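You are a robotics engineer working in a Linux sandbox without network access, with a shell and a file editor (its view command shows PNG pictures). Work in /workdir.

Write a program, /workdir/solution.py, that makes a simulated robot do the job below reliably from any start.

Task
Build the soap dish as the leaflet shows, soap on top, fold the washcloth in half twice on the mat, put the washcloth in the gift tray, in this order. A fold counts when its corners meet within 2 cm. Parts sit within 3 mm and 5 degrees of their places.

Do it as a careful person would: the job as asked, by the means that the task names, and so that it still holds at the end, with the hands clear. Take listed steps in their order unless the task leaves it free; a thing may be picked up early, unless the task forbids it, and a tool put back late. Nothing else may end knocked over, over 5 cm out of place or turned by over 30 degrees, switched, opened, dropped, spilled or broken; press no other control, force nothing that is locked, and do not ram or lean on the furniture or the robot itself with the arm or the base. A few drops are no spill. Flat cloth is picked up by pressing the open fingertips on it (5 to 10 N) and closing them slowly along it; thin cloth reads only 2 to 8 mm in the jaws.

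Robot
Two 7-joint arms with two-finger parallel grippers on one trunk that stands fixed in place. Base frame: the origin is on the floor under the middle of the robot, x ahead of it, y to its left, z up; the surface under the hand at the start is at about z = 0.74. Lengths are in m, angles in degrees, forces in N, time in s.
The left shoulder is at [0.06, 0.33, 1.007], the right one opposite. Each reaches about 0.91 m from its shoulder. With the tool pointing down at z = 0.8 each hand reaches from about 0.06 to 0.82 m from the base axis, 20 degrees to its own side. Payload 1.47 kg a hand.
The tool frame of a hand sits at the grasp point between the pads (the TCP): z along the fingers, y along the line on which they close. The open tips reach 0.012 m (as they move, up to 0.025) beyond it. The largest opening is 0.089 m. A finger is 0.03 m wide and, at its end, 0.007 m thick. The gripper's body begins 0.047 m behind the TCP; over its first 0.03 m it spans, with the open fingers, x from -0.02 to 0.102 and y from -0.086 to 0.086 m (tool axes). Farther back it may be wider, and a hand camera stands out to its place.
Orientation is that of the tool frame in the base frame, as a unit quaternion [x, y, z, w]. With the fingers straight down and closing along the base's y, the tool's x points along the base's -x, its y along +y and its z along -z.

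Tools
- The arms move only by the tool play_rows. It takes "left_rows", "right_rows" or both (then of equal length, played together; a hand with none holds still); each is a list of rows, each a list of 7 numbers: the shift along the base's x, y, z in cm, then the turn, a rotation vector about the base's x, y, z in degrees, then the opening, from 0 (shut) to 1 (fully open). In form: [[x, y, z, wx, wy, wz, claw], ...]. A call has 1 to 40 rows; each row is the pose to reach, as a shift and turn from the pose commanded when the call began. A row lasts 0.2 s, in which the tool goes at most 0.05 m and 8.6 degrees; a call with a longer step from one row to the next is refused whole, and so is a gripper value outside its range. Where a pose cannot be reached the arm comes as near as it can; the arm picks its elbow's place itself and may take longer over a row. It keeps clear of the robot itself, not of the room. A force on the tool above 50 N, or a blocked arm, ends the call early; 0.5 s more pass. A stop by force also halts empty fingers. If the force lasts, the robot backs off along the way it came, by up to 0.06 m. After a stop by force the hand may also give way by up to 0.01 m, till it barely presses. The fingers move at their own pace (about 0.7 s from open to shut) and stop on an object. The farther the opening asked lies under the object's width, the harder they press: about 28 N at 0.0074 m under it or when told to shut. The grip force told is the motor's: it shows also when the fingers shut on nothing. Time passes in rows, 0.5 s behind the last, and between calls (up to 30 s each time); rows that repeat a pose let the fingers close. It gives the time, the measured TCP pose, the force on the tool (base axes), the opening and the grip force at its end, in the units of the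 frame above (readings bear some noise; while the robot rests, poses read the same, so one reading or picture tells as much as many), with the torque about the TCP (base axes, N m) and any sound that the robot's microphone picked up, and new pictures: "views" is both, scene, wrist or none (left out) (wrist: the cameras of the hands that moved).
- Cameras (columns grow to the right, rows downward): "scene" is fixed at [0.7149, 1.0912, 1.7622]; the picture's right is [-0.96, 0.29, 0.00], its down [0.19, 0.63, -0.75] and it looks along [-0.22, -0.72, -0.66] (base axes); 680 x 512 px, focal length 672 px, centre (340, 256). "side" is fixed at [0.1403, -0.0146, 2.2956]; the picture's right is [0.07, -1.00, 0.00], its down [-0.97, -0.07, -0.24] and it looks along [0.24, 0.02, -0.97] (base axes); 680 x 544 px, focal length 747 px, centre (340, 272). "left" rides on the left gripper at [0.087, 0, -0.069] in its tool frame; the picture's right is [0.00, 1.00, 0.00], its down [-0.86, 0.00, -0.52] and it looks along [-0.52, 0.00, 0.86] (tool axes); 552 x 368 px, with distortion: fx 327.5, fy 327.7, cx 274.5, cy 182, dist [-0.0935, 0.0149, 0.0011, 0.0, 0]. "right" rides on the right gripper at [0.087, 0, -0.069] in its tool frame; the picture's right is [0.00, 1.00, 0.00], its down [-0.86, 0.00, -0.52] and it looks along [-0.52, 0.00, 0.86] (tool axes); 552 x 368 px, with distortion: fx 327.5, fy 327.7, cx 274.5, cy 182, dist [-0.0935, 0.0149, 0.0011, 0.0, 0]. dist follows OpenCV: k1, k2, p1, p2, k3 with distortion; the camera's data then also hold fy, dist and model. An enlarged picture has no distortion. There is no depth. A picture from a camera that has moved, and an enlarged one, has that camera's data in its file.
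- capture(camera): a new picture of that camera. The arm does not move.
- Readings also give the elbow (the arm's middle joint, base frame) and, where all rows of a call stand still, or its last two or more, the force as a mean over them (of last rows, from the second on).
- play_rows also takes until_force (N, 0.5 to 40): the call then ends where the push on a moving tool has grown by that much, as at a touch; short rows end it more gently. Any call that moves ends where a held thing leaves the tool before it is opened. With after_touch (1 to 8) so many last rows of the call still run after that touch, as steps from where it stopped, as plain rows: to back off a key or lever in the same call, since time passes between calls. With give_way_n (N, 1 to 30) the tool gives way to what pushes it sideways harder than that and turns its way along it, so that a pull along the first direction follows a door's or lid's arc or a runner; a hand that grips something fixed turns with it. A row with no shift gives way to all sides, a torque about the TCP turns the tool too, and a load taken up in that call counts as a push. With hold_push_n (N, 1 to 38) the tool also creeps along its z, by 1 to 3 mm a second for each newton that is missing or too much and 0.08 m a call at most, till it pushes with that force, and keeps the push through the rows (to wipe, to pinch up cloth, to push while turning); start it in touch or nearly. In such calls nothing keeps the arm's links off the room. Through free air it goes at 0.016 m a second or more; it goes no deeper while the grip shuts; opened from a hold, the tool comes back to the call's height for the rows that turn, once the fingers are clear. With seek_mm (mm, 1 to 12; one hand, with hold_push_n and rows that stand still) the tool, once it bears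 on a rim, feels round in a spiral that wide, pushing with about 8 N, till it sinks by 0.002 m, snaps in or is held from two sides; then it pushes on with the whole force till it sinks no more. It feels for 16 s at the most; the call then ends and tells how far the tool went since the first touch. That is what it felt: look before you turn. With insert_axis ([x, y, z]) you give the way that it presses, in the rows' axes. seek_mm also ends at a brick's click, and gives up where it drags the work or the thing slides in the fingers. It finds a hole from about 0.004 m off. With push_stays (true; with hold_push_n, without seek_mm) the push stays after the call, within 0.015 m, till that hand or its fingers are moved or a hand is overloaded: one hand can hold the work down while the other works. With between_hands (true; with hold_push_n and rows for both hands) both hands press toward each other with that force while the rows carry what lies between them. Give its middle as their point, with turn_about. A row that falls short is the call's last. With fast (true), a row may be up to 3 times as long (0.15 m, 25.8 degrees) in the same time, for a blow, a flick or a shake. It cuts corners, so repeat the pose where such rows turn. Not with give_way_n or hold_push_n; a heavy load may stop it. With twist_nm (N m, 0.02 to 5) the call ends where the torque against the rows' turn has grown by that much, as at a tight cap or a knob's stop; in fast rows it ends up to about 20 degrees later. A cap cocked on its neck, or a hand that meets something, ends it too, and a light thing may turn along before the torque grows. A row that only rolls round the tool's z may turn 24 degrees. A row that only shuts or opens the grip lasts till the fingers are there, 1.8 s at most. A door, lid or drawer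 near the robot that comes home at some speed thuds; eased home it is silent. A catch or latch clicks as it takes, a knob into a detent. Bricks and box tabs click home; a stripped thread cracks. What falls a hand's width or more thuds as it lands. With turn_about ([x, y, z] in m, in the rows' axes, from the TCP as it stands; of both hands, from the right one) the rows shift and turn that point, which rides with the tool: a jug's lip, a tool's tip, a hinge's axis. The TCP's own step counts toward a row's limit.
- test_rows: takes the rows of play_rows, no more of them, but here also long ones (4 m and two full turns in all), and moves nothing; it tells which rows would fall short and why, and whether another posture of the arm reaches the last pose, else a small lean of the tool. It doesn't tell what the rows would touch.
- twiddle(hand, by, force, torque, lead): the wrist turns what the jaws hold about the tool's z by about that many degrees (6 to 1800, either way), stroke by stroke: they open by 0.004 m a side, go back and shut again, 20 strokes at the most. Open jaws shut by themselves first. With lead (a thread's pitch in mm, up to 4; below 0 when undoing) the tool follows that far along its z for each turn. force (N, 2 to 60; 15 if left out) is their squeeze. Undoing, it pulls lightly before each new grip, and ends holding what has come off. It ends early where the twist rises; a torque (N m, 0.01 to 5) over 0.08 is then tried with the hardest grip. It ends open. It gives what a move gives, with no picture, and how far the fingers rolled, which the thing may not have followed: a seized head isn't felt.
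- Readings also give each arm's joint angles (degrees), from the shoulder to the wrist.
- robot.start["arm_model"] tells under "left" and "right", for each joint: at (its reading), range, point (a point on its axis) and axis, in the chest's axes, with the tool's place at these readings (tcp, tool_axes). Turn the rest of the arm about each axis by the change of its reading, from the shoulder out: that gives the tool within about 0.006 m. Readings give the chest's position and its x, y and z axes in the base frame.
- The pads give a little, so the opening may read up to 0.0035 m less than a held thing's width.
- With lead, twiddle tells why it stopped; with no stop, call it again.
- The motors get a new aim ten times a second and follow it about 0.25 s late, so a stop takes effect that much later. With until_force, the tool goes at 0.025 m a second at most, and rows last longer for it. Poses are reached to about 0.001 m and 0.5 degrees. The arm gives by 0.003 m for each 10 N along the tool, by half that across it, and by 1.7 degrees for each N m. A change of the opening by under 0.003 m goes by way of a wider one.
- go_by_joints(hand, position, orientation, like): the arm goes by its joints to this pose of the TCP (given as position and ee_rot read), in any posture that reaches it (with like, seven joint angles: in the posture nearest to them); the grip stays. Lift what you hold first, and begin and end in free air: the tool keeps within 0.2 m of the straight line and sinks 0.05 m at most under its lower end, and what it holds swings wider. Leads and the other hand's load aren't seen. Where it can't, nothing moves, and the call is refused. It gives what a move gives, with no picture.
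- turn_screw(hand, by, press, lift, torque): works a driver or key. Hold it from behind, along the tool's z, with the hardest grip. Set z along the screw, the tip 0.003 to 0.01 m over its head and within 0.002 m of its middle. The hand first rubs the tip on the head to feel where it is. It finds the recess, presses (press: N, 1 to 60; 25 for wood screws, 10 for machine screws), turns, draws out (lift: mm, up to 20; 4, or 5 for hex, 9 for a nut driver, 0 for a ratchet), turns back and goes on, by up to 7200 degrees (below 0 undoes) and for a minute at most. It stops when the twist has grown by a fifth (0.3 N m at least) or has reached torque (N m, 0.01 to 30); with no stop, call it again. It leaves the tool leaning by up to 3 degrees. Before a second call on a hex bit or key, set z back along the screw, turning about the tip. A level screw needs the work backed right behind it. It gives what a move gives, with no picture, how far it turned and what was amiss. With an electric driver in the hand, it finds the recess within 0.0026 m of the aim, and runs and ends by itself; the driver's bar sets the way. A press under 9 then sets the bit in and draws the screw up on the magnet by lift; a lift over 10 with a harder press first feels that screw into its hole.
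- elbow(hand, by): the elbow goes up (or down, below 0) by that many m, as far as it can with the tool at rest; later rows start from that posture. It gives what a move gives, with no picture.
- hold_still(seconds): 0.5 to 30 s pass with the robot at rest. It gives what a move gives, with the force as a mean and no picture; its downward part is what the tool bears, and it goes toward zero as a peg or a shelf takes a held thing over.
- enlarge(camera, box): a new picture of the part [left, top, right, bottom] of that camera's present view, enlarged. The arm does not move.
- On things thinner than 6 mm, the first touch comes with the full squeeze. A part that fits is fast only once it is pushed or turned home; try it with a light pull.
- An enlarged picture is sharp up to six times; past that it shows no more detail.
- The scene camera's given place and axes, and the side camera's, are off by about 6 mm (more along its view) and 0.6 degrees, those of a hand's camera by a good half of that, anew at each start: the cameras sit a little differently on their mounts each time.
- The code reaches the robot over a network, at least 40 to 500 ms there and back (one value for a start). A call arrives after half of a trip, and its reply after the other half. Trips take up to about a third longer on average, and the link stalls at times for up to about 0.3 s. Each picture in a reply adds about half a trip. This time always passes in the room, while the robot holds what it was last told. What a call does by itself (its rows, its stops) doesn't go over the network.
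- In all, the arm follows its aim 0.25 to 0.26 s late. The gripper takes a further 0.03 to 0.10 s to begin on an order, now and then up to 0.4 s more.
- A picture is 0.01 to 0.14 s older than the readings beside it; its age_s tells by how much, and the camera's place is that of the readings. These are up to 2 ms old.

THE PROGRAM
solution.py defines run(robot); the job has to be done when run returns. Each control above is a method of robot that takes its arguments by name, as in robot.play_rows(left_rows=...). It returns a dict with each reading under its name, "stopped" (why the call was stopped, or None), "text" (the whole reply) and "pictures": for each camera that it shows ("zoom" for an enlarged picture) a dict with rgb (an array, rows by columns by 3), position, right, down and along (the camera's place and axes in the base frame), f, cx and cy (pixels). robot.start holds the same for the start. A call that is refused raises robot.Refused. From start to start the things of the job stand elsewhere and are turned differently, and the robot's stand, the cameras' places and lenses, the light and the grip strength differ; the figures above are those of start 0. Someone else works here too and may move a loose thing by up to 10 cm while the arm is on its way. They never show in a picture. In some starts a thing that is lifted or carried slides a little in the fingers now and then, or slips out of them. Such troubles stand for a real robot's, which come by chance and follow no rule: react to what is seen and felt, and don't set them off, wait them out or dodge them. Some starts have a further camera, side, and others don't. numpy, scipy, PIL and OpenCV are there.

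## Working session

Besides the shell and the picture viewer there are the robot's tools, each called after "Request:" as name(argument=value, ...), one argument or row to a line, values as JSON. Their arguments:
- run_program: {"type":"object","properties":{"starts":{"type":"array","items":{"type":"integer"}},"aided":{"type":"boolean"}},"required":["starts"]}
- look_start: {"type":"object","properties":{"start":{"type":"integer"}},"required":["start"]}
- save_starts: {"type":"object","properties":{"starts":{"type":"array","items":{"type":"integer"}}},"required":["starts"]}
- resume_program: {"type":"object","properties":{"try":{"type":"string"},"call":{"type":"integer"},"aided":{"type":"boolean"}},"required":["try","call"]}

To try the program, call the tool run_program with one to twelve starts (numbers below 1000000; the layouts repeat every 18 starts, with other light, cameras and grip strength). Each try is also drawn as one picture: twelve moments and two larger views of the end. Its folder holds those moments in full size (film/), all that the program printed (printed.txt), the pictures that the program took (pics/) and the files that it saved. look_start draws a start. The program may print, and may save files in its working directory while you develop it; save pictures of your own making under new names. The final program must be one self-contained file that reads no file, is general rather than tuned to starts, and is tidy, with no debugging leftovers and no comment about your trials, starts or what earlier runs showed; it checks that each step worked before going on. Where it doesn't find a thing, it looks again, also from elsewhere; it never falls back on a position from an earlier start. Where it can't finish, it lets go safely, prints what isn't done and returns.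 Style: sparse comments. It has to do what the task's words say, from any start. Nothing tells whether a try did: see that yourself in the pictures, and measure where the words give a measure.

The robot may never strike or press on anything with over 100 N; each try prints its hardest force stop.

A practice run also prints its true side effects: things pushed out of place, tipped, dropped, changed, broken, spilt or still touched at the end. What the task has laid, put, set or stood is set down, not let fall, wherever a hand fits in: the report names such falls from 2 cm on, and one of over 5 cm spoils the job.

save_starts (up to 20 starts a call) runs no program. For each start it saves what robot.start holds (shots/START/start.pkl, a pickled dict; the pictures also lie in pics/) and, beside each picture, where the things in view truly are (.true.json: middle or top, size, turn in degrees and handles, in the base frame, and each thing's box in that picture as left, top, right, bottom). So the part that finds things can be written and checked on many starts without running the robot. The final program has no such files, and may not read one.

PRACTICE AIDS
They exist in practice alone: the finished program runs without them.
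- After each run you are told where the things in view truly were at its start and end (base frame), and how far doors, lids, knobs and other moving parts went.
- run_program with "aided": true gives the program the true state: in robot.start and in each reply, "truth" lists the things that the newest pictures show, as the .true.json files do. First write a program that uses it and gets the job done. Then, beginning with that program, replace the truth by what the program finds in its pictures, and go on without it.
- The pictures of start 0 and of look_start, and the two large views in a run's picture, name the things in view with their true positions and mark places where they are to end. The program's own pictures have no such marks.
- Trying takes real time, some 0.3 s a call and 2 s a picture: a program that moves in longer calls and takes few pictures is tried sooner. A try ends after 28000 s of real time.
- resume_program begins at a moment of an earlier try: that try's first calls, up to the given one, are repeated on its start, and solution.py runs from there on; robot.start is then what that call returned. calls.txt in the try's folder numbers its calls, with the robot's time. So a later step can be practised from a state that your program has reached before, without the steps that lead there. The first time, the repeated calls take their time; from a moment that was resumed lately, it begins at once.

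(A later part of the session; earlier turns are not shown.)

```bash
cd /workdir && cat src/00_head.py src/10_motion.py src/20_camera.py
```

```text
"""Builds the slatted soap dish, folds the washcloth twice on the mat and lays it in the gift tray."""
import itertools
import math
from dataclasses import dataclass, replace

import cv2
import numpy as np
from scipy import ndimage, optimize
from scipy.spatial.transform import Rotation

HANDS = ("left", "right")
SIDE = {"left": 1, "right": -1}
SHOULDER = {"left": np.array([0.06, 0.33, 1.007]), "right": np.array([0.06, -0.33, 1.007])}
MAX_OPEN = 0.089
TOOL_DOWN = Rotation.from_quat([0, 1, 0, 0])
UP = np.array([0.0, 0.0, 1.0])


class Failed(Exception):
    pass


def unit(v):
    v = np.asarray(v, float)
    return v / (np.linalg.norm(v) + 1e-12)


def dist(a, b):
    return float(np.linalg.norm(np.asarray(a)[:2] - np.asarray(b)[:2]))


def heading(deg):
    return np.array([math.cos(math.radians(deg)), math.sin(math.radians(deg))])


def bearing(v):
    return math.degrees(math.atan2(v[1], v[0]))


def wrap(deg, period=360):
    return (deg + period / 2) % period - period / 2


def perp(v):
    return np.array([-v[1], v[0]])


def at(xy, z):
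    return np.array([xy[0], xy[1], z], float)
# ---------------------------------------------------------------- motion

def tip_length(width):
    """How far the fingertips reach beyond the TCP at this opening."""
    return math.sqrt(0.055 ** 2 - (width / 2 - 0.0082) ** 2) - 0.030


@dataclass
class Pose:
    """A TCP pose. At yaw 0 the camera is on the robot's side; lean tips the fingers that way, in degrees."""
    p: np.ndarray
    yaw: float
    lean: tuple = (0.0, 0.0)
    width: float = None

    @property
    def rot(self):
        swing = Rotation.from_rotvec([self.lean[1], -self.lean[0], 0], degrees=True)
        return swing * Rotation.from_euler("z", self.yaw, degrees=True) * TOOL_DOWN

    @property
    def axes(self):
        return self.rot.as_matrix()

    def shifted(self, d, **changes):
        return replace(self, p=self.p + np.asarray(d, float), **changes)

    def raised(self, dz, **changes):
        return self.shifted(UP * dz, **changes)

    def level(self, z, **changes):
        return replace(self, p=at(self.p, z), **changes)

    @staticmethod
    def of(p, rot):
        z = rot.apply(UP)
        lean = unit(z[:2]) * math.degrees(math.acos(np.clip(-z[2], -1, 1)))
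        swing = Rotation.from_rotvec([lean[1], -lean[0], 0], degrees=True)
        return Pose(np.array(p, float), bearing(-(swing.inv() * rot).apply([1, 0, 0])), tuple(lean))


def azimuth(hand, p):
    return bearing(np.asarray(p)[:2] - SHOULDER[hand][:2])


def wrist_turn(hand, pose):
    """0 to 360; the last joint's stops lie near both ends."""
    return (pose.yaw - azimuth(hand, pose.p)) % 360


def stretch(hand, pose):
    """Distance from shoulder to wrist; the arm is straight at 0.649."""
    z = pose.axes[:, 2]
    flange = pose.p - 0.247 * z - SHOULDER[hand]
    return float(np.linalg.norm(flange - 0.076 * unit(flange - z * (flange @ z))))


def within_reach(hand, pose, toward=None, most=40):
    """The pose leaned outward (or along toward) just enough to be reached, with its fingertips in place."""
    out = unit(pose.p[:2] - SHOULDER[hand][:2])
    if toward is not None:
        out = unit(toward) * np.sign(np.dot(toward, out))
    tip = pose.p + 0.025 * pose.axes[:, 2]
    for angle in range(0, most + 1, 2):
        leaned = replace(pose, lean=tuple(np.add(pose.lean, out * angle)))
        leaned.p = tip - 0.025 * leaned.axes[:, 2]
        if stretch(hand, leaned) < 0.634:
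            return leaned
    return None


class Arms:
    def __init__(self, robot):
        self.robot = robot
        self.last = robot.start
        self.width = {h: min(self.opening(h), MAX_OPEN) for h in HANDS}
        self.aim = {h: self.pose(h) for h in HANDS}

    def call(self, name, **args):
        reply = getattr(self.robot, name)(**args)
        if "left_position" in reply:
            self.last = reply
        return reply

    def pose(self, hand):
        pose = Pose.of(self.last[hand + "_position"], Rotation.from_quat(self.last[hand + "_ee_rot"]))
        return replace(pose, width=self.width[hand])

    def opening(self, hand):
        return self.last[hand + "_grip_width"]

    def force(self, hand):
        return np.array(self.last.get(hand + "_mean force", self.last[hand + "_force"]))

    def _unwound(self, hand, poses):
        """The present aim and the given poses, with yaws that do not turn over the last joint's stops."""
        now = replace(self.aim[hand], width=self.width[hand])
        turn = 180 + SIDE[hand] * self.last[hand + "_joint angles"][6]
        offset = wrap(turn - wrist_turn(hand, now))
        path = [replace(now, yaw=turn - offset + azimuth(hand, now.p))]
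        for pose in poses:
            step = wrap(pose.yaw - path[-1].yaw)
            turn = path[-1].yaw + step - azimuth(hand, pose.p) + offset
            if abs(step) > 25 and not 8 < turn < 352:
                step -= 360 * np.sign(turn - 180)
            path.append(replace(pose, yaw=path[-1].yaw + step,
                                width=path[-1].width if pose.width is None else pose.width))
        return path

    def _steps(self, paths, step, turn):
        """Cuts the paths into rows; hands that move together pass their waypoints together."""
        paths = {h: self._unwound(h, poses) for h, poses in paths.items()}
        out = {h: [] for h in paths}
        for i in range(1, len(next(iter(paths.values())))):
            n = 1
            for path in paths.values():
                a, b = path[i - 1], path[i]
                angle = abs(b.yaw - a.yaw) + dist(a.lean, b.lean)
                n = max(n, math.ceil(np.linalg.norm(b.p - a.p) / step), math.ceil(angle / turn))
            for h, path in paths.items():
                a, b = path[i - 1], path[i]
                for t in np.arange(1, n + 1) / n:
                    out[h].append(Pose(a.p + t * (b.p - a.p), a.yaw + t * (b.yaw - a.yaw),
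                                       tuple(np.add(a.lean, t * np.subtract(b.lean, a.lean))),
                                       a.width + t * (b.width - a.width)))
        return out

    def _rows(self, hand, poses):
        now = self.aim[hand]
        back = now.rot.inv()
        return [[*map(float, (q.p - now.p) * 100), *map(float, (q.rot * back).as_rotvec(degrees=True)),
                 float(np.clip(q.width / MAX_OPEN, 0, 1))] for q in poses]

    def play(self, steps, **options):
        count = len(next(iter(steps.values())))
        for part in np.array_split(np.arange(count), math.ceil(count / 40)):
            rows = {h + "_rows": self._rows(h, [poses[i] for i in part]) for h, poses in steps.items()}
            reply = self.call("play_rows", **rows, **options)
            for h, poses in steps.items():
                self.aim[h] = poses[part[-1]]
                self.width[h] = self.aim[h].width
                if reply["stopped"] or "hold_push_n" in options or not self.arrived(h):
                    self.aim[h] = self.pose(h)
            if reply["stopped"]:
                break
        return reply

    def arrived(self, hand, goal=None, within=0.009):
        now, goal = self.pose(hand), goal or self.aim[hand]
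        return np.linalg.norm(now.p - goal.p) < within and (now.rot * goal.rot.inv()).magnitude() < 6 * within

    def raise_elbow(self, hand):
        """Brings the elbow back up where it has swung to one side, sooner if that is outward."""
        pose = self.pose(hand)
        line = unit(pose.p - 0.247 * pose.axes[:, 2] - SHOULDER[hand])
        elbow, up = (unit(v - line * (v @ line)) for v in (self.last[hand + "_elbow"] - SHOULDER[hand], UP))
        outward = -SIDE[hand] * math.degrees(math.atan2(np.cross(up, elbow) @ line, elbow @ up))
        if not -25 < outward < 14:
            self.call("elbow", hand=hand, by=0.15)
            note("elbow", hand, outward, self.last[hand + "_joint angles"])  # DEV

    def move(self, hand, *poses, **options):
        return self.move_all({hand: poses}, **options)

    def move_all(self, paths, step=0.04, turn=7.5, **options):
        return self.play(self._steps(paths, step, turn), **options)

    def can_follow(self, paths):
        steps = self._steps(paths, 0.15, 45)
        text = self.call("test_rows", **{h + "_rows": self._rows(h, q) for h, q in steps.items()})["text"]
        return "fall short" not in text

    def grip(self, widths, rows=1, **options):
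        return self.move_all({h: [replace(self.aim[h], width=w)] * rows for h, w in widths.items()}, **options)

    def settle(self, hand, goal, within=0.0004, tries=4):
        """Takes out the arm's play by small steps."""
        for _ in range(tries):
            now = self.pose(hand)
            if np.linalg.norm((goal.p - now.p) * [1, 1, 0.4]) < within and (goal.rot * now.rot.inv()).magnitude() < within * 15:
                break
            self.close_in(hand, goal)

    def close_in(self, hand, goal, **options):
        now, aim = self.pose(hand), self.aim[hand]
        return self.move(hand, Pose.of(aim.p + 0.85 * (goal.p - now.p), goal.rot * now.rot.inv() * aim.rot), **options)
# ---------------------------------------------------------------- pictures

CAMERA_AT = np.array([0.087, 0.0, -0.069])
CAMERA_TILT = 31.2


class View:
    """A picture with its camera; mount is the correction (shift, turn) to the camera's stated place."""

    def __init__(self, picture, mount, cast, width):
        self.rgb = np.ascontiguousarray(picture["rgb"])
        self.stated = np.array(picture["position"], float), Rotation.from_matrix(
            np.array([picture["right"], picture["down"], picture["along"]], float).T).as_matrix()
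        self.k = np.array([[picture["f"], 0, picture["cx"]], [0, picture.get("fy", picture["f"]), picture["cy"]], [0, 0, 1]])
        self.dist = np.array(picture.get("dist", np.zeros(5)), float)
        self.log = cv2.GaussianBlur(np.log(self.rgb.astype(np.float32) + 25), (0, 0), 0.6)
        self.remount(mount)
        self.clear = np.ones(self.rgb.shape[:2], np.uint8)
        self._mask_fingers(width)
        smooth = cv2.GaussianBlur(self.rgb.astype(np.float32), (0, 0), 0.7)
        red, yellow = np.moveaxis(chroma(smooth) - cast, -1, 0)
        self.warm = ramp(red + yellow, 0.1, 0.24) * ramp(red, -0.1, -0.04) * ramp(smooth[..., 0], 30, 50)
        self.green = ramp(yellow - red, 0.14, 0.28) * ramp(-red, 0.07, 0.14) * ramp(smooth[..., 1], 15, 30)
        self.bright = ramp(smooth[..., 1], 115, 165)

    def remount(self, mount):
        origin, axes = self.stated
        self.origin = origin + axes @ mount[:3]
        self.axes = axes @ Rotation.from_rotvec(mount[3:]).as_matrix()

    def _mask_fingers(self, width):
        turn = Rotation.from_euler("y", -CAMERA_TILT, degrees=True).apply([[0, 1, 0], [-1, 0, 0], [0, 0, 1]])
        for side in (-1, 1):
            for near, far, thick in ((tip_length(width) + 0.002, -0.018, 0.012), (-0.018, -0.04, 0.03)):
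                box = np.array(list(itertools.product((-0.018, 0.018), side * (width / 2 + np.array([-0.003, thick])), (near, far))))
                px = self._pixels((box - CAMERA_AT) @ turn.T)
                cv2.fillConvexPoly(self.clear, cv2.convexHull(px.astype(np.int32)), 0)

    def _pixels(self, q):
        depth = np.maximum(q[..., 2], 1e-3)
        x, y = np.clip(q[..., 0] / depth, -2, 2), np.clip(q[..., 1] / depth, -2, 2)
        k1, k2, p1, p2, k3 = self.dist
        r = x * x + y * y
        s = 1 + r * (k1 + r * (k2 + r * k3))
        u = x * s + 2 * p1 * x * y + p2 * (r + 2 * x * x)
        v = y * s + p1 * (r + 2 * y * y) + 2 * p2 * x * y
        return np.stack([self.k[0, 0] * u + self.k[0, 2], self.k[1, 1] * v + self.k[1, 2]], -1) - 0.5

    def project(self, points):
        return self._pixels((np.asarray(points, float) - self.origin) @ self.axes)

    def on_plane(self, pixels, z):
        flat = cv2.undistortPoints(np.reshape(pixels, (-1, 1, 2)) + 0.5, self.k, self.dist)[:, 0]
        rays = np.c_[flat, np.ones(len(flat))] @ self.axes.T
        return self.origin + rays * ((z - self.origin[2]) / rays[:, 2:])

    def sample(self, image, pixels):
        px = np.asarray(pixels, np.float32)
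        return cv2.remap(image, px[..., 0], px[..., 1], cv2.INTER_LINEAR, borderValue=0)

    def sees(self, points, margin=3):
        u, v = np.moveaxis(np.rint(self.project(points)).astype(int), -1, 0)
        rows, cols = self.clear.shape
        inside = (u >= margin) & (u < cols - margin) & (v >= margin) & (v < rows - margin)
        return inside & (self.clear[np.clip(v, 0, rows - 1), np.clip(u, 0, cols - 1)] > 0)


class Plan:
    """A view drawn on a level plane; columns run along x, rows along y."""

    def __init__(self, view, centre, half, z, cell=0.001):
        self.view, self.cell, self.z = view, cell, z
        half = np.broadcast_to(half, 2)
        self.corner = np.asarray(centre)[:2] - half
        x, y = np.meshgrid(*(self.corner[i] + cell * np.arange(int(2 * half[i] / cell)) for i in range(2)))
        self.points = np.stack([x, y, np.full_like(x, z)], -1)
        self.pixels = view.project(self.points)
        self.seen = view.sees(self.points)
        self.warm, self.green, bright = (self.sample(image) for image in (view.warm, view.green, view.bright))
        grey = np.maximum(self.seen - self.warm - self.green, 0)
        self.pale, self.dark = grey * bright, grey * (1 - bright)

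    def sample(self, image):
        return self.view.sample(np.float32(image), self.pixels) * self.seen

    def xy(self, cells):
        return self.corner + np.asarray(cells, float) * self.cell

    def cells(self, xy):
        return (np.asarray(xy)[..., :2] - self.corner) / self.cell


def chroma(rgb):
    """Logs of red over green and of green over blue."""
    log = np.log(rgb.astype(np.float32) + 2)
    return log[..., :2] - log[..., 1:]


def cast_of(rgb):
    """The chroma that this camera gives to grey."""
    rgb = cv2.blur(rgb, (5, 5))[::3, ::3].reshape(-1, 3)
    tints, cast = chroma(rgb[(rgb.max(1) < 250) & (rgb[:, 1] > 50)]), np.array([0, 0.03])
    for radius in (0.2, 0.12, 0.09, 0.09):
        near = tints[np.linalg.norm(tints - cast, axis=1) < radius]
        cast = np.median(near, 0) if len(near) else cast
    return cast


def ramp(x, low, high):
    return np.clip((x - low) / (high - low), 0, 1).astype(np.float32)


def viewing_pose(hand, target, height, turn=180, aside=(0, 0)):
    """A pose whose camera looks down on the target, as steeply as the arm's reach allows."""
    az = azimuth(hand, target)
    for back in np.arange(0, 0.4, 0.02):
        eye = at(np.asarray(target)[:2] + aside - back * heading(az), target[2] + height)
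        sight = unit(target - eye)
        up = at(-heading(az + turn), 0)
        up = unit(up - sight * (up @ sight))
        axes = Rotation.from_matrix(np.array([up, np.cross(sight, up), sight]).T) * Rotation.from_euler(
            "y", CAMERA_TILT - 8, degrees=True)
        pose = Pose.of(eye - axes.apply(CAMERA_AT), axes)
        if stretch(hand, pose) < 0.62:
            break
    return pose
```

```bash
cd /workdir && cat src/25_fitting.py src/30_finding.py
```

```text
# ---------------------------------------------------------------- fitting known shapes

@dataclass
class Spot:
    """The middle of a thing's top face and the heading of its own x."""
    p: np.ndarray
    yaw: float
    score: float = 0.0
    size: tuple = None

    @property
    def frame(self):
        return self.p, Rotation.from_euler("z", self.yaw, degrees=True).as_matrix()

    def point(self, along, across=0.0, up=0.0):
        return self.p + self.frame[1] @ [along, across, up]

    def local(self, xy):
        return (np.asarray(xy)[..., :2] - self.p[:2]) @ self.frame[1][:2, :2]

    def outside(self, xy, size):
        """Signed distance from a rectangle of that size."""
        over = np.abs(self.local(xy)) - np.asarray(size[:2]) / 2
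        return np.linalg.norm(np.maximum(over, 0), axis=-1) + np.minimum(over.max(-1), 0)


def rim(corners, z=0.0, spacing=0.002):
    """Rows of point and outward normal along a top face's edges; the face lies to the left of the way round."""
    rows = []
    for a, b in zip(corners, np.roll(corners, -1, 0)):
        n = max(1, round(dist(a, b) / spacing))
        rows += [[*(a + (b - a) * t), z, *-perp(unit(b - a)), 0] for t in (np.arange(n) + 0.5) / n]
    return np.array(rows)


def rectangle(size, centre=(0, 0)):
    return np.array([[1, 1], [-1, 1], [-1, -1], [1, -1]]) * np.asarray(size[:2]) / 2 + centre


def in_sight(view, shape, spot, boxes):
    """The shape's points that none of the boxes, each a spot and a size, hides."""
    points = spot.p + shape[:, :3] @ spot.frame[1].T
    keep = np.ones(len(shape), bool)
    for box, size in boxes:
        eye, ends = ((q - box.point(0, 0, -size[2] / 2)) @ box.frame[1] for q in (view.origin, points))
        walls = np.array([(side * (np.array(size) / 2 + 0.0012) - eye) / (ends - eye + 1e-9) for side in (-1, 1)])
        keep &= walls.min(0).max(1) > np.minimum(walls.max(0).min(1), 1)
    return shape[keep]


def edge_strength(slope, walled):
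    """A wall in sight is darker than the top face; elsewhere any change of colour counts."""
    return np.where(walled, np.maximum(-slope.mean(-1), 0), np.sqrt((slope ** 2).mean(-1)))


def search_edges(view, shape, guess, span, turns, heights=(0,)):
    """The best place for the shape within span of the guess, among these turns and heights."""
    cell = max(np.linalg.norm(view.origin - guess.p) / view.k[0, 0], span / 25)
    plan = Plan(view, guess.p, np.linalg.norm(shape[:, :2], axis=1).max() + span + 0.02, guess.p[2], cell)
    image = cv2.GaussianBlur(view.sample(view.log, plan.pixels), (0, 0), 0.7)
    slope_y, slope_x = (g * plan.seen[..., None] for g in np.gradient(image, axis=(0, 1)))
    steps = np.arange(-round(span / cell), round(span / cell) + 1)
    shifts = np.stack(np.meshgrid(steps, steps), -1).reshape(-1, 2)
    directions = [heading(guess.yaw + 15 * k) for k in range(24)]
    maps = np.zeros((2, 24, *plan.seen.shape), np.float32)
    best, drawn = replace(guess, score=-1), set()
    for turn, height in itertools.product(turns, heights):
        origin, axes = Spot(guess.p + UP * height, guess.yaw + turn).frame
        points, normals = origin + shape[:, :3] @ axes.T, shape[:, 3:] @ axes.T
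        rays = points - view.origin
        walled = ((normals * rays).sum(1) < -0.02).astype(int)
        facing = (normals[:, :2] @ np.transpose(directions)).argmax(1)
        for w, k in set(zip(walled, facing)) - drawn:
            maps[w, k] = np.tanh(edge_strength(slope_x * directions[k][0] + slope_y * directions[k][1], w) / 0.08)
            drawn.add((w, k))
        cells = np.rint(plan.cells(view.origin + rays * (plan.z - view.origin[2]) / rays[:, 2:])).astype(int)
        index = np.ravel_multi_index((walled, facing, cells[:, 1], cells[:, 0]), maps.shape, mode="clip")
        scores = maps.take(index + (shifts @ [1, maps.shape[3]])[:, None], mode="clip").mean(1)
        scores /= max(view.sees(points).mean(), 0.4)
        if scores.max() > best.score:
            best = Spot(guess.p + at(shifts[scores.argmax()] * cell, height), guess.yaw + turn, float(scores.max()))
    return best


def edge_score(view, shape, frame):
    origin, axes = frame
    points, normals = origin + shape[:, :3] @ axes.T, shape[:, 3:] @ axes.T
    outer, inner = (view.sample(view.log, view.project(points + d * normals)[None])[0] for d in (0.0007, -0.0007))
    strength = edge_strength(outer - inner, (normals * (points - view.origin)).sum(1) < -0.02)
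    return float((np.tanh(strength / 0.2) * view.sees(points)).mean())


def find_edges(view, shape, frame, reach):
    """For the shape's points in sight: the nearest edge in the picture, its normal and its weight."""
    origin, axes = frame
    points, normals = origin + shape[:, :3] @ axes.T, shape[:, 3:] @ axes.T
    keep = view.sees(points, 6)
    points, normals = points[keep], normals[keep]
    if not keep.any():
        return shape[keep], np.zeros((0, 2)), np.zeros((0, 2)), np.zeros(0)
    pixels = view.project(points)
    along = view.project(points + 0.001 * np.cross(axes[:, 2], normals)) - pixels
    across = along[:, ::-1] * [1, -1] / np.linalg.norm(along, axis=1, keepdims=True)
    across *= np.sign((across * (view.project(points + 0.001 * normals) - pixels)).sum(1, keepdims=True))
    steps = np.arange(-reach, reach + 0.01, 0.25)
    probe = pixels[:, None] + across[:, None] * steps[:, None]
    slope = (view.sample(view.log, probe + 0.7 * across[:, None]) - view.sample(view.log, probe - 0.7 * across[:, None])) / 1.4
    strength = edge_strength(slope, ((normals * (points - view.origin)).sum(1) < -0.02)[:, None])
    peaks = (strength >= ndimage.maximum_filter1d(strength, 3, axis=1)) & (np.abs(steps) < reach - 0.1)
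    weights = np.tanh(strength / 0.06) * peaks
    k = (weights * np.exp(-0.5 * (steps / reach) ** 2)).argmax(1)
    return shape[keep], pixels + across * steps[k, None], across, weights[np.arange(len(k)), k]


def fit_edges(views, shape, frame_of, sigma, with_mount=False, reaches=(3, 2, 1.5), firsts=None):
    """Least squares on frame_of's arguments, which start at 0; gives them and how well the edges bear them out."""
    n = len(sigma)
    sigma = np.r_[sigma, [0.004] * 3 + [0.005] * 3] if with_mount else np.asarray(sigma)

    def errors(x):
        if with_mount:
            for view in views:
                view.remount(x[n:] * sigma[n:])
        origin, axes = frame_of(*(x * sigma)[:n])
        return np.concatenate([((view.project(origin + rows[:, :3] @ axes.T) - pixels) * across).sum(1)
                               for view, (rows, pixels, across, _) in zip(views, found)])

    x = np.zeros(len(sigma))
    for reach in reaches:
        frames = firsts or [frame_of(*(x * sigma)[:n])] * len(views)
        found, firsts = [find_edges(view, shape, frame, reach) for view, frame in zip(views, frames)], None
        weight = np.concatenate([f[3] for f in found])
        for scale in (8, 2, 1, 0.7, 0.7):
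            e = errors(x)
            slopes = np.array([(errors(x + d) - e) / 0.01 for d in 0.01 * np.eye(len(x))])
            w = 0.3 * weight / (1 + (e / scale) ** 2)
            x = x - np.linalg.solve((slopes * w) @ slopes.T + np.eye(len(x)), slopes @ (w * e) + x)
        e = errors(x)
    return x * sigma, float((weight * (np.abs(e) < 1)).sum() / max(len(weight), 0.3 * len(shape)))


def fit_spot(views, shape, guess, height=1e-5, **options):
    def moved(x, y, z, turn):
        return Spot(guess.p + [x, y, z], guess.yaw + turn)

    x, support = fit_edges(views, shape, lambda *x: moved(*x).frame, [0.01, 0.01, height, 5], **options)
    return replace(moved(*x[:4]), score=support), x[4:]


def box_means(image, cell, yaws, size, centre=(0, 0), hole=None):
    """For each yaw, the map's mean under a rectangle laid round each cell."""
    half = int((math.hypot(*size[:2]) / 2 + math.hypot(*centre)) / cell) + 1
    grid = np.stack(np.meshgrid(*[np.arange(-half, half + 1) * cell] * 2), -1)
    means = []
    for yaw in yaws:
        box = Spot(Spot(np.zeros(3), yaw).point(*centre), yaw)
        kernel = ramp(box.outside(grid, size), cell / 2, -cell / 2)
        if hole is not None:
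            kernel -= ramp(box.outside(grid, hole), cell / 2, -cell / 2)
        means.append(cv2.filter2D(np.float32(image), -1, kernel / kernel.sum(), borderType=cv2.BORDER_REPLICATE))
    return np.array(means)
# ---------------------------------------------------------------- the things of the job

TABLE_Z, MAT_Z = 0.740, 0.742
MAT = (0.35, 0.35)
TRAY = (0.334, 0.210, 0.024)
BIG_BAY, DISH_BAY = 0.064, -0.101
DISH = (0.160, 0.100, 0.016)
POCKETS = (-0.065, -0.039, -0.013, 0.013, 0.039, 0.065)
POCKET_DEPTH = 0.0075
SLAT = (0.088, 0.012, 0.017)
TIPPED_SLAT = (0.088, 0.017, 0.012)
SOAP = (0.080, 0.052, 0.026)


def dish_rim():
    side = [(0.073, 0.033)]
    for x in POCKETS[::-1]:
        side += [(x + 0.0067, 0.033), (x + 0.0067, 0.0447), (x - 0.0067, 0.0447), (x - 0.0067, 0.033)]
    side = np.array(side + [(-0.073, 0.033)])
    return np.r_[rim(rectangle(DISH)), rim(np.r_[side, -side][::-1])]


MAT_RIM = rim(rectangle(MAT)[::-1], -0.001, 0.003)
DISH_RIM = dish_rim()
TRAY_RIM = np.concatenate([rim(corners, spacing=0.005) for corners in (
    rectangle(TRAY), rectangle((0.196, 0.2), (BIG_BAY, 0))[::-1], rectangle((0.123, 0.2), (DISH_BAY, 0))[::-1])])
SLAT_RIM, TIPPED_RIM = (rim(rectangle(size), spacing=0.0015) for size in (SLAT, TIPPED_SLAT))
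SOAP_RIM = rim(rectangle((0.079, 0.051)), -0.0015)


def grown(size, margin):
    return size[0] + 2 * margin, size[1] + 2 * margin


def mosaic(views, centre, half, z, cell):
    plan, *others = [Plan(view, centre, half, z, cell) for view in views]
    count = np.maximum(np.sum([p.seen for p in (plan, *others)], 0), 1)
    for name in ("warm", "green", "pale", "dark"):
        setattr(plan, name, sum(getattr(p, name) for p in (plan, *others)) / count)
    plan.seen = np.any([p.seen for p in (plan, *others)], 0)
    return plan


def best_spot(plan, scores, yaws):
    k, row, col = np.unravel_index(scores.argmax(), scores.shape)
    return Spot(at(plan.xy([col, row]), plan.z), float(yaws[k]), float(scores.max()))


def refine(view, shape, guess, span, turn, height=0.001):
    found = search_edges(view, shape, guess, span, np.linspace(-turn, turn, 7))
    return fit_spot([view], shape, found, height)[0]


def best_view(views, shape, spot):
    return max(views, key=lambda view: view.sees(spot.p + shape[:, :3] @ spot.frame[1].T).mean())


def find_mat(views):
    plan = mosaic(views, (0.65, 0), (0.5, 0.8), MAT_Z, 0.005)
    contrast, yaws = plan.dark - plan.pale, np.arange(-42, 45, 3)
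    mat = best_spot(plan, box_means(contrast + 0.5 * plan.warm, plan.cell, yaws, MAT)
                    - box_means(contrast, plan.cell, yaws, grown(MAT, 0.03), hole=MAT), yaws)
    if mat.score < 0.9:
        return None
    return fit_spot(views, MAT_RIM, mat, reaches=(7, 4, 2))[0]


def on_table(mat, xy, margin=0.0):
    """The working area: the table round the mat, short of the leaflet behind it."""
    x, y = np.moveaxis(np.asarray(xy)[..., :2] - mat.p[:2], -1, 0)
    back = np.where(np.abs(y) < 0.33, 0.19, 0.33)
    return (x > -0.21 + margin) & (x < back - margin) & (y < 0.61 - margin) & (y > -0.54 + margin)


def find_tray(views, mat):
    """Its x points from the dish's compartment to the big one."""
    plan = mosaic(views, mat.p, (0.4, 0.7), TABLE_Z + TRAY[2], 0.005)
    warm, yaws = plan.warm * on_table(mat, plan.points, -0.04), np.arange(0, 180, 4)
    tray = best_spot(plan, box_means(2 * warm - plan.seen, plan.cell, yaws, TRAY)
                     - box_means(warm, plan.cell, yaws, grown(TRAY, 0.03), hole=grown(TRAY, 0.008)), yaws)
    if tray.score < 0.6:
        return None
    view = best_view(views, TRAY_RIM, tray)
    ways = [refine(view, TRAY_RIM, replace(tray, yaw=tray.yaw + flip), 0.025, 4) for flip in (0, 180)]
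    return max(ways, key=lambda way: way.score + search_edges(view, DISH_RIM, dish_in(way), 0.02, (-4, 0, 4)).score)


def dish_in(tray):
    return Spot(at(tray.point(DISH_BAY), 0.761), tray.yaw + 90)


def find_slats(view, mat, tray, centre, half, cell):
    """Rough places of the slats outside the tray; the cloth may hide part of one."""
    plan = Plan(view, centre, half, 0.756, cell)
    off_tray = tray.outside(plan.points, TRAY) > 0.008
    wood = plan.warm * off_tray * plan.sample(ramp(view.rgb[..., 0], 90, 130))
    body = wood + 0.35 * plan.green - plan.pale - plan.dark
    yaws = np.arange(0, 180, 5)
    scores = box_means(body, cell, yaws, (0.084, 0.010)) - box_means(
        plan.warm * off_tray, cell, yaws, grown(SLAT, 0.022), hole=grown(SLAT, 0.01))
    scores, turns = scores.max(0) * on_table(mat, plan.points), yaws[scores.argmax(0)]
    slats = []
    while scores.max() > 0.48:
        row, col = np.unravel_index(scores.argmax(), scores.shape)
        slat = Spot(at(plan.xy([col, row]), TABLE_Z + SLAT[2] + 0.001), float(turns[row, col]), float(scores.max()), SLAT)
        off = slat.outside(plan.points, SLAT)
        scores[off < 0.012] = 0
        if wood[off < 0].mean() > 0.25:
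            slats.append(slat)
            wood[off < 0.005] = 0
    return slats


def find_stray(view, tray, seated):
    """The likeliest place of a slat that lies loose in the tray: a smooth, light strip with edges all round."""
    plan = Plan(view, tray.p, 0.21, 0.77)
    image = cv2.GaussianBlur(view.sample(view.log, plan.pixels), (0, 0), 0.6)
    inside = np.float32(plan.seen & (tray.outside(plan.points, TRAY) < 0.012))
    light = ramp(image[..., 1] - np.median(image[..., 1][inside > 0]), -0.45, -0.1) * inside * plan.warm
    yaws, scores = np.arange(0, 180, 3), []
    for yaw in yaws:
        turn = cv2.getRotationMatrix2D((210, 210), float(yaw), 1)
        turned, lit = (cv2.warpAffine(m, turn, (420, 420), borderMode=cv2.BORDER_REPLICATE) for m in (image, light))
        across, along = (np.tanh(np.abs(g).mean(-1) / 0.05) for g in np.gradient(turned, axis=(0, 1)))
        sides = cv2.blur(cv2.dilate(across, np.ones((3, 1))), (76, 1))
        ends = cv2.dilate(cv2.blur(along, (1, 9)), np.ones((1, 9)))
        score = np.max([np.minimum(np.roll(sides, w, 0), np.roll(sides, -w, 0)) for w in (6, 8)], 0)
        score += 0.5 * np.minimum(np.roll(ends, 44, 1), np.roll(ends, -44, 1)) + cv2.blur(lit - across - along, (76, 5)) - 1
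        score = cv2.warpAffine(score, turn, (420, 420), flags=cv2.WARP_INVERSE_MAP)
        for slat in seated:
            if abs(wrap(slat.yaw - yaw, 180)) < 5:
                score[slat.outside(plan.points, (0.03, 0.011)) < 0] = 0
        scores.append(score)
    return replace(best_spot(plan, np.array(scores), yaws), size=SLAT)


def measure_stray(views, stray):
    """Its height and which face is up, from two views."""
    ways = []
    for (shape, size), z in itertools.product(((SLAT_RIM, SLAT), (TIPPED_RIM, TIPPED_SLAT)), np.arange(0.756, 0.79, 0.004)):
        found = [search_edges(view, shape, replace(stray, p=at(stray.p, z)), 0.014, np.arange(-6, 7, 2)) for view in views]
        ways.append((sum(s.score for s in found) - 60 * dist(found[0].p, found[1].p), shape, replace(found[0], size=size)))
    _, shape, spot = max(ways, key=lambda way: way[0])
    return replace(fit_spot(views, shape, spot, 0.003)[0], size=spot.size)


def disc(radius):
    return cv2.getStructuringElement(cv2.MORPH_ELLIPSE, (2 * round(radius) + 1,) * 2)


def find_soap(view, centre, half, z):
    """The soap is marbled: its tint changes in all directions, with no steps in brightness such as slats make."""
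    plan = Plan(view, centre, half, z, 0.001)
    yellow, level = (cv2.GaussianBlur(view.sample(image, plan.pixels), (0, 0), 0.8)
                     for image in (view.log[..., 1] - view.log[..., 2], view.log[..., 0]))
    dy, dx = np.gradient(yellow)
    smooth = ramp(cv2.morphologyEx(level, cv2.MORPH_GRADIENT, disc(2)), 0.22, 0.12) * ndimage.binary_erosion(plan.seen, iterations=3)
    xx, xy, yy = (cv2.GaussianBlur(g * smooth, (0, 0), 3.5) for g in (dx * dx, dx * dy, dy * dy))
    marbling = np.sqrt(np.maximum(xx + yy - np.hypot(xx - yy, 2 * xy), 0) / 2)
    soapy = ramp(marbling, 0.004, 0.011) * (cv2.morphologyEx(plan.warm, cv2.MORPH_CLOSE, disc(28)) > 0.5) * (1 - plan.dark)
    soapy, yaws = cv2.resize(soapy * smooth + smooth - 1, None, fx=0.5, fy=0.5, interpolation=cv2.INTER_AREA), np.arange(0, 180, 6)
    plan.cell *= 2
    soap = best_spot(plan, box_means(soapy, plan.cell, yaws, grown(SOAP, -0.004)) - 0.5 * box_means(
        np.maximum(soapy, 0), plan.cell, yaws, grown(SOAP, 0.014), hole=grown(SOAP, 0.003)), yaws)
    note("soap rough", soap)  # DEV
    if soap.score < 0.35:
        return None
    soap = fit_spot([view], SOAP_RIM, search_edges(view, SOAP_RIM, soap, 0.008, np.arange(-15, 16, 2.5)), 0.001)[0]
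    return soap if soap.score > 0.5 else None
```

```bash
cd /workdir && cat src/40_workplace.py
```

```text
# ---------------------------------------------------------------- getting about and looking

CRUISE = 0.86
GRIPPER = np.array([[0.115, 0.03, -0.05], [0.115, -0.03, -0.05], [-0.02, 0.09, -0.047], [-0.02, -0.09, -0.047], [0, 0, 0.025]])


def other(hand):
    return HANDS[hand == "left"]


class Workplace(Arms):
    def __init__(self, robot):
        super().__init__(robot)
        self.mount = {h: np.zeros(6) for h in HANDS}
        self.cast = {}
        self.mat = self.tray = None

    def view(self, hand, reply=None):
        picture = (reply or self.call("capture", camera=hand))["pictures"][hand]
        if hand not in self.cast:
            self.cast[hand] = cast_of(picture["rgb"])
        return View(picture, self.mount[hand], self.cast[hand], self.opening(hand))

    def has_room(self, pose):
        """Whether the hand keeps clear of the leaflet behind the mat and the shelf by the table's right corner."""
        x, y, z = (pose.p + GRIPPER @ pose.axes.T - self.mat.p).T
        leaflet = (x > 0.185 + 0.5 * z) & (np.abs(y) < 0.35) & (z < 0.29)
        return not (leaflet | (x < -0.24) & (y < -0.54)).any()

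    def feasible(self, hand, pose):
        return (stretch(hand, pose) < 0.636 and 22 < wrist_turn(hand, pose) < 338
                and SIDE[hand] * pose.p[1] > -0.3 and self.has_room(pose))

    def parking(self, hand):
        aside = max(0.36, 0.42 + SIDE[hand] * self.mat.p[1])
        return Pose(np.array([0.38, SIDE[hand] * aside, 1.0]), 180 + SIDE[hand] * 10, width=MAX_OPEN)

    def travel(self, goals, **options):
        """Takes empty hands over everything on the table to these poses; an idle hand makes room."""
        for hand in HANDS:
            if hand not in goals and not self.arrived(hand, self.parking(hand), 0.03):
                self.travel_all({hand: self.parking(hand)})
        return self.travel_all(goals, **options)

    def travel_all(self, goals, **options):
        for attempt in range(3):
            paths = {}
            for hand, goal in goals.items():
                self.raise_elbow(hand)
                now = self.aim[hand]
                floor = CRUISE if dist(now.p, goal.p) > 0.03 or abs(wrap(now.yaw - goal.yaw)) > 20 else 0
                paths[hand] = [now.level(max(now.p[2], floor), width=None), goal.level(max(goal.p[2], floor)), goal, goal]
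            reply = self.move_all(paths, step=0.07, turn=20, fast=True, **options)
            short = [hand for hand, goal in goals.items() if not self.arrived(hand, goal, 0.03 if goal.p[2] > 0.9 else 0.009)]
            if not short:
                return reply
            note("short", short, reply["stopped"], [(self.pose(h), goals[h], self.last[h + "_joint angles"]) for h in short])  # DEV
            if reply["stopped"] and "left the tool" not in reply["stopped"]:
                self.move_all({hand: path[:1] for hand, path in paths.items()})
                break
            if attempt:
                for hand in short:
                    self.change_posture(hand, goals[hand])
        raise Failed(f"the {short[0]} arm does not get to {np.round(goals[short[0]].p, 2)}")

    def change_posture(self, hand, goal):
        self.move(hand, self.aim[hand].level(max(self.aim[hand].p[2], 0.93)))
        goal = goal.level(max(goal.p[2], 0.93))
        try:
            self.call("go_by_joints", hand=hand, position=goal.p.tolist(), orientation=goal.rot.as_quat().tolist(),
                      like=[0, 10, 0, 110, 0, 55, SIDE[hand] * (wrist_turn(hand, goal) - 180)])
        except self.robot.Refused:
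            return
        self.aim[hand] = self.pose(hand)

    def look_from(self, hand, pose):
        return self.view(hand, self.travel({hand: pose}, views="wrist"))

    def look(self, hand, target, height, turn=180, aside=(0, 0)):
        for lift in np.arange(0, 0.3, 0.04):
            pose = viewing_pose(hand, at(target, TABLE_Z), height + lift, turn, aside)
            if self.has_room(pose):
                break
        return self.look_from(hand, replace(pose, width=MAX_OPEN))

    def locate_mat(self):
        views = {h: [] for h in HANDS}
        for x, y, height in ((0.62, 0.22, 0.52), (0.7, 0.3, 0.56), (0.52, 0.3, 0.56)):
            poses = {h: viewing_pose(h, np.array([x, SIDE[h] * (y + 0.04), TABLE_Z]), height) for h in HANDS}
            reply = self.travel({h: replace(pose, width=MAX_OPEN) for h, pose in poses.items()}, views="wrist")
            for hand in HANDS:
                views[hand].append(self.view(hand, reply))
            self.mat = find_mat(views["left"] + views["right"])
            if self.mat:
                return views
        raise Failed("the mat is nowhere to be seen")

    def locate_tray(self, views=()):
        """Finds the tray roughly, then from above its middle."""
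        guess = find_tray(views, self.mat) if views else self.tray
        for offset in ((0, -0.3), (0.05, -0.1), (-0.05, -0.38), (0.1, -0.35), (0, 0.1)):
            for _ in range(2):
                target = guess.p if guess else self.mat.point(*offset)
                guess = find_tray([self.look("right", target, 0.42)], self.mat)
                note("tray", guess)  # DEV
                if not guess:
                    break
                if guess.score > 0.5 and dist(guess.p, target) < 0.07:
                    self.tray = guess
                    return
            guess = None
        raise Failed("the gift tray is nowhere to be seen")

    def round_views(self, hand, spot, z):
        """Pictures with the tool over the spot, a quarter turn apart."""
        poses = [within_reach(hand, Pose(at(spot.p, z), spot.yaw + 90 * k, width=MAX_OPEN)) for k in range(4)]
        poses = sorted((p for p in poses if p and self.feasible(hand, p)), key=lambda p: wrist_turn(hand, p))
        return [self.look_from(hand, pose) for pose in poses]

    def calibrate(self, hand, views, shape, guess, height, span):
        """Finds how the camera sits on its mount, from views of one known shape."""
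        singles = [fit_spot([v], shape, search_edges(v, shape, guess, span, np.arange(-6, 7, 1.5), np.linspace(-1, 1, 5) * height),
                            height / 2 + 1e-5)[0] for v in views]
        note("singles", singles)  # DEV
        good = [(v, s) for v, s in zip(views, singles) if s.score > 0.45]
        if len(good) < 2:
            return None
        views, singles = zip(*good)
        spot, mount = fit_spot(views, shape, replace(singles[0], p=at(singles[0].p, guess.p[2])), height / 8 + 1e-5,
                               with_mount=True, firsts=[s.frame for s in singles], reaches=(1.5, 1.5, 1.5))
        note("calibrated", hand, spot, np.round(mount * 1000, 1))  # DEV
        if spot.score < 0.4:
            return None
        self.mount[hand] = mount
        return spot

    def calibrate_left(self, views):
        for along, across in ((-0.175, 0.175), (0.1, 0.175)):
            views = views + self.round_views("left", Spot(self.mat.point(along, across), self.mat.yaw), 0.88)
            mat = self.calibrate("left", views, MAT_RIM, self.mat, 0, 0.018)
            if mat:
                self.mat = mat
                return
        raise Failed("the left camera does not make out the mat's edges")

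    def lower(self, hand, goal, force=6, step=0.004):
        """Goes there slowly; tells whether it touched something on the way."""
        for _ in range(4):
            start, rest = self.pose(hand).p, self.force(hand)
            reply = self.move(hand, goal, step=step, until_force=force)
            if not reply["stopped"]:
                return False
            if ("force" not in reply["stopped"] or np.linalg.norm(self.force(hand) - rest) > 0.45 * force
                    or np.linalg.norm(self.pose(hand).p - start) < 0.0007):
                break
        return True
```

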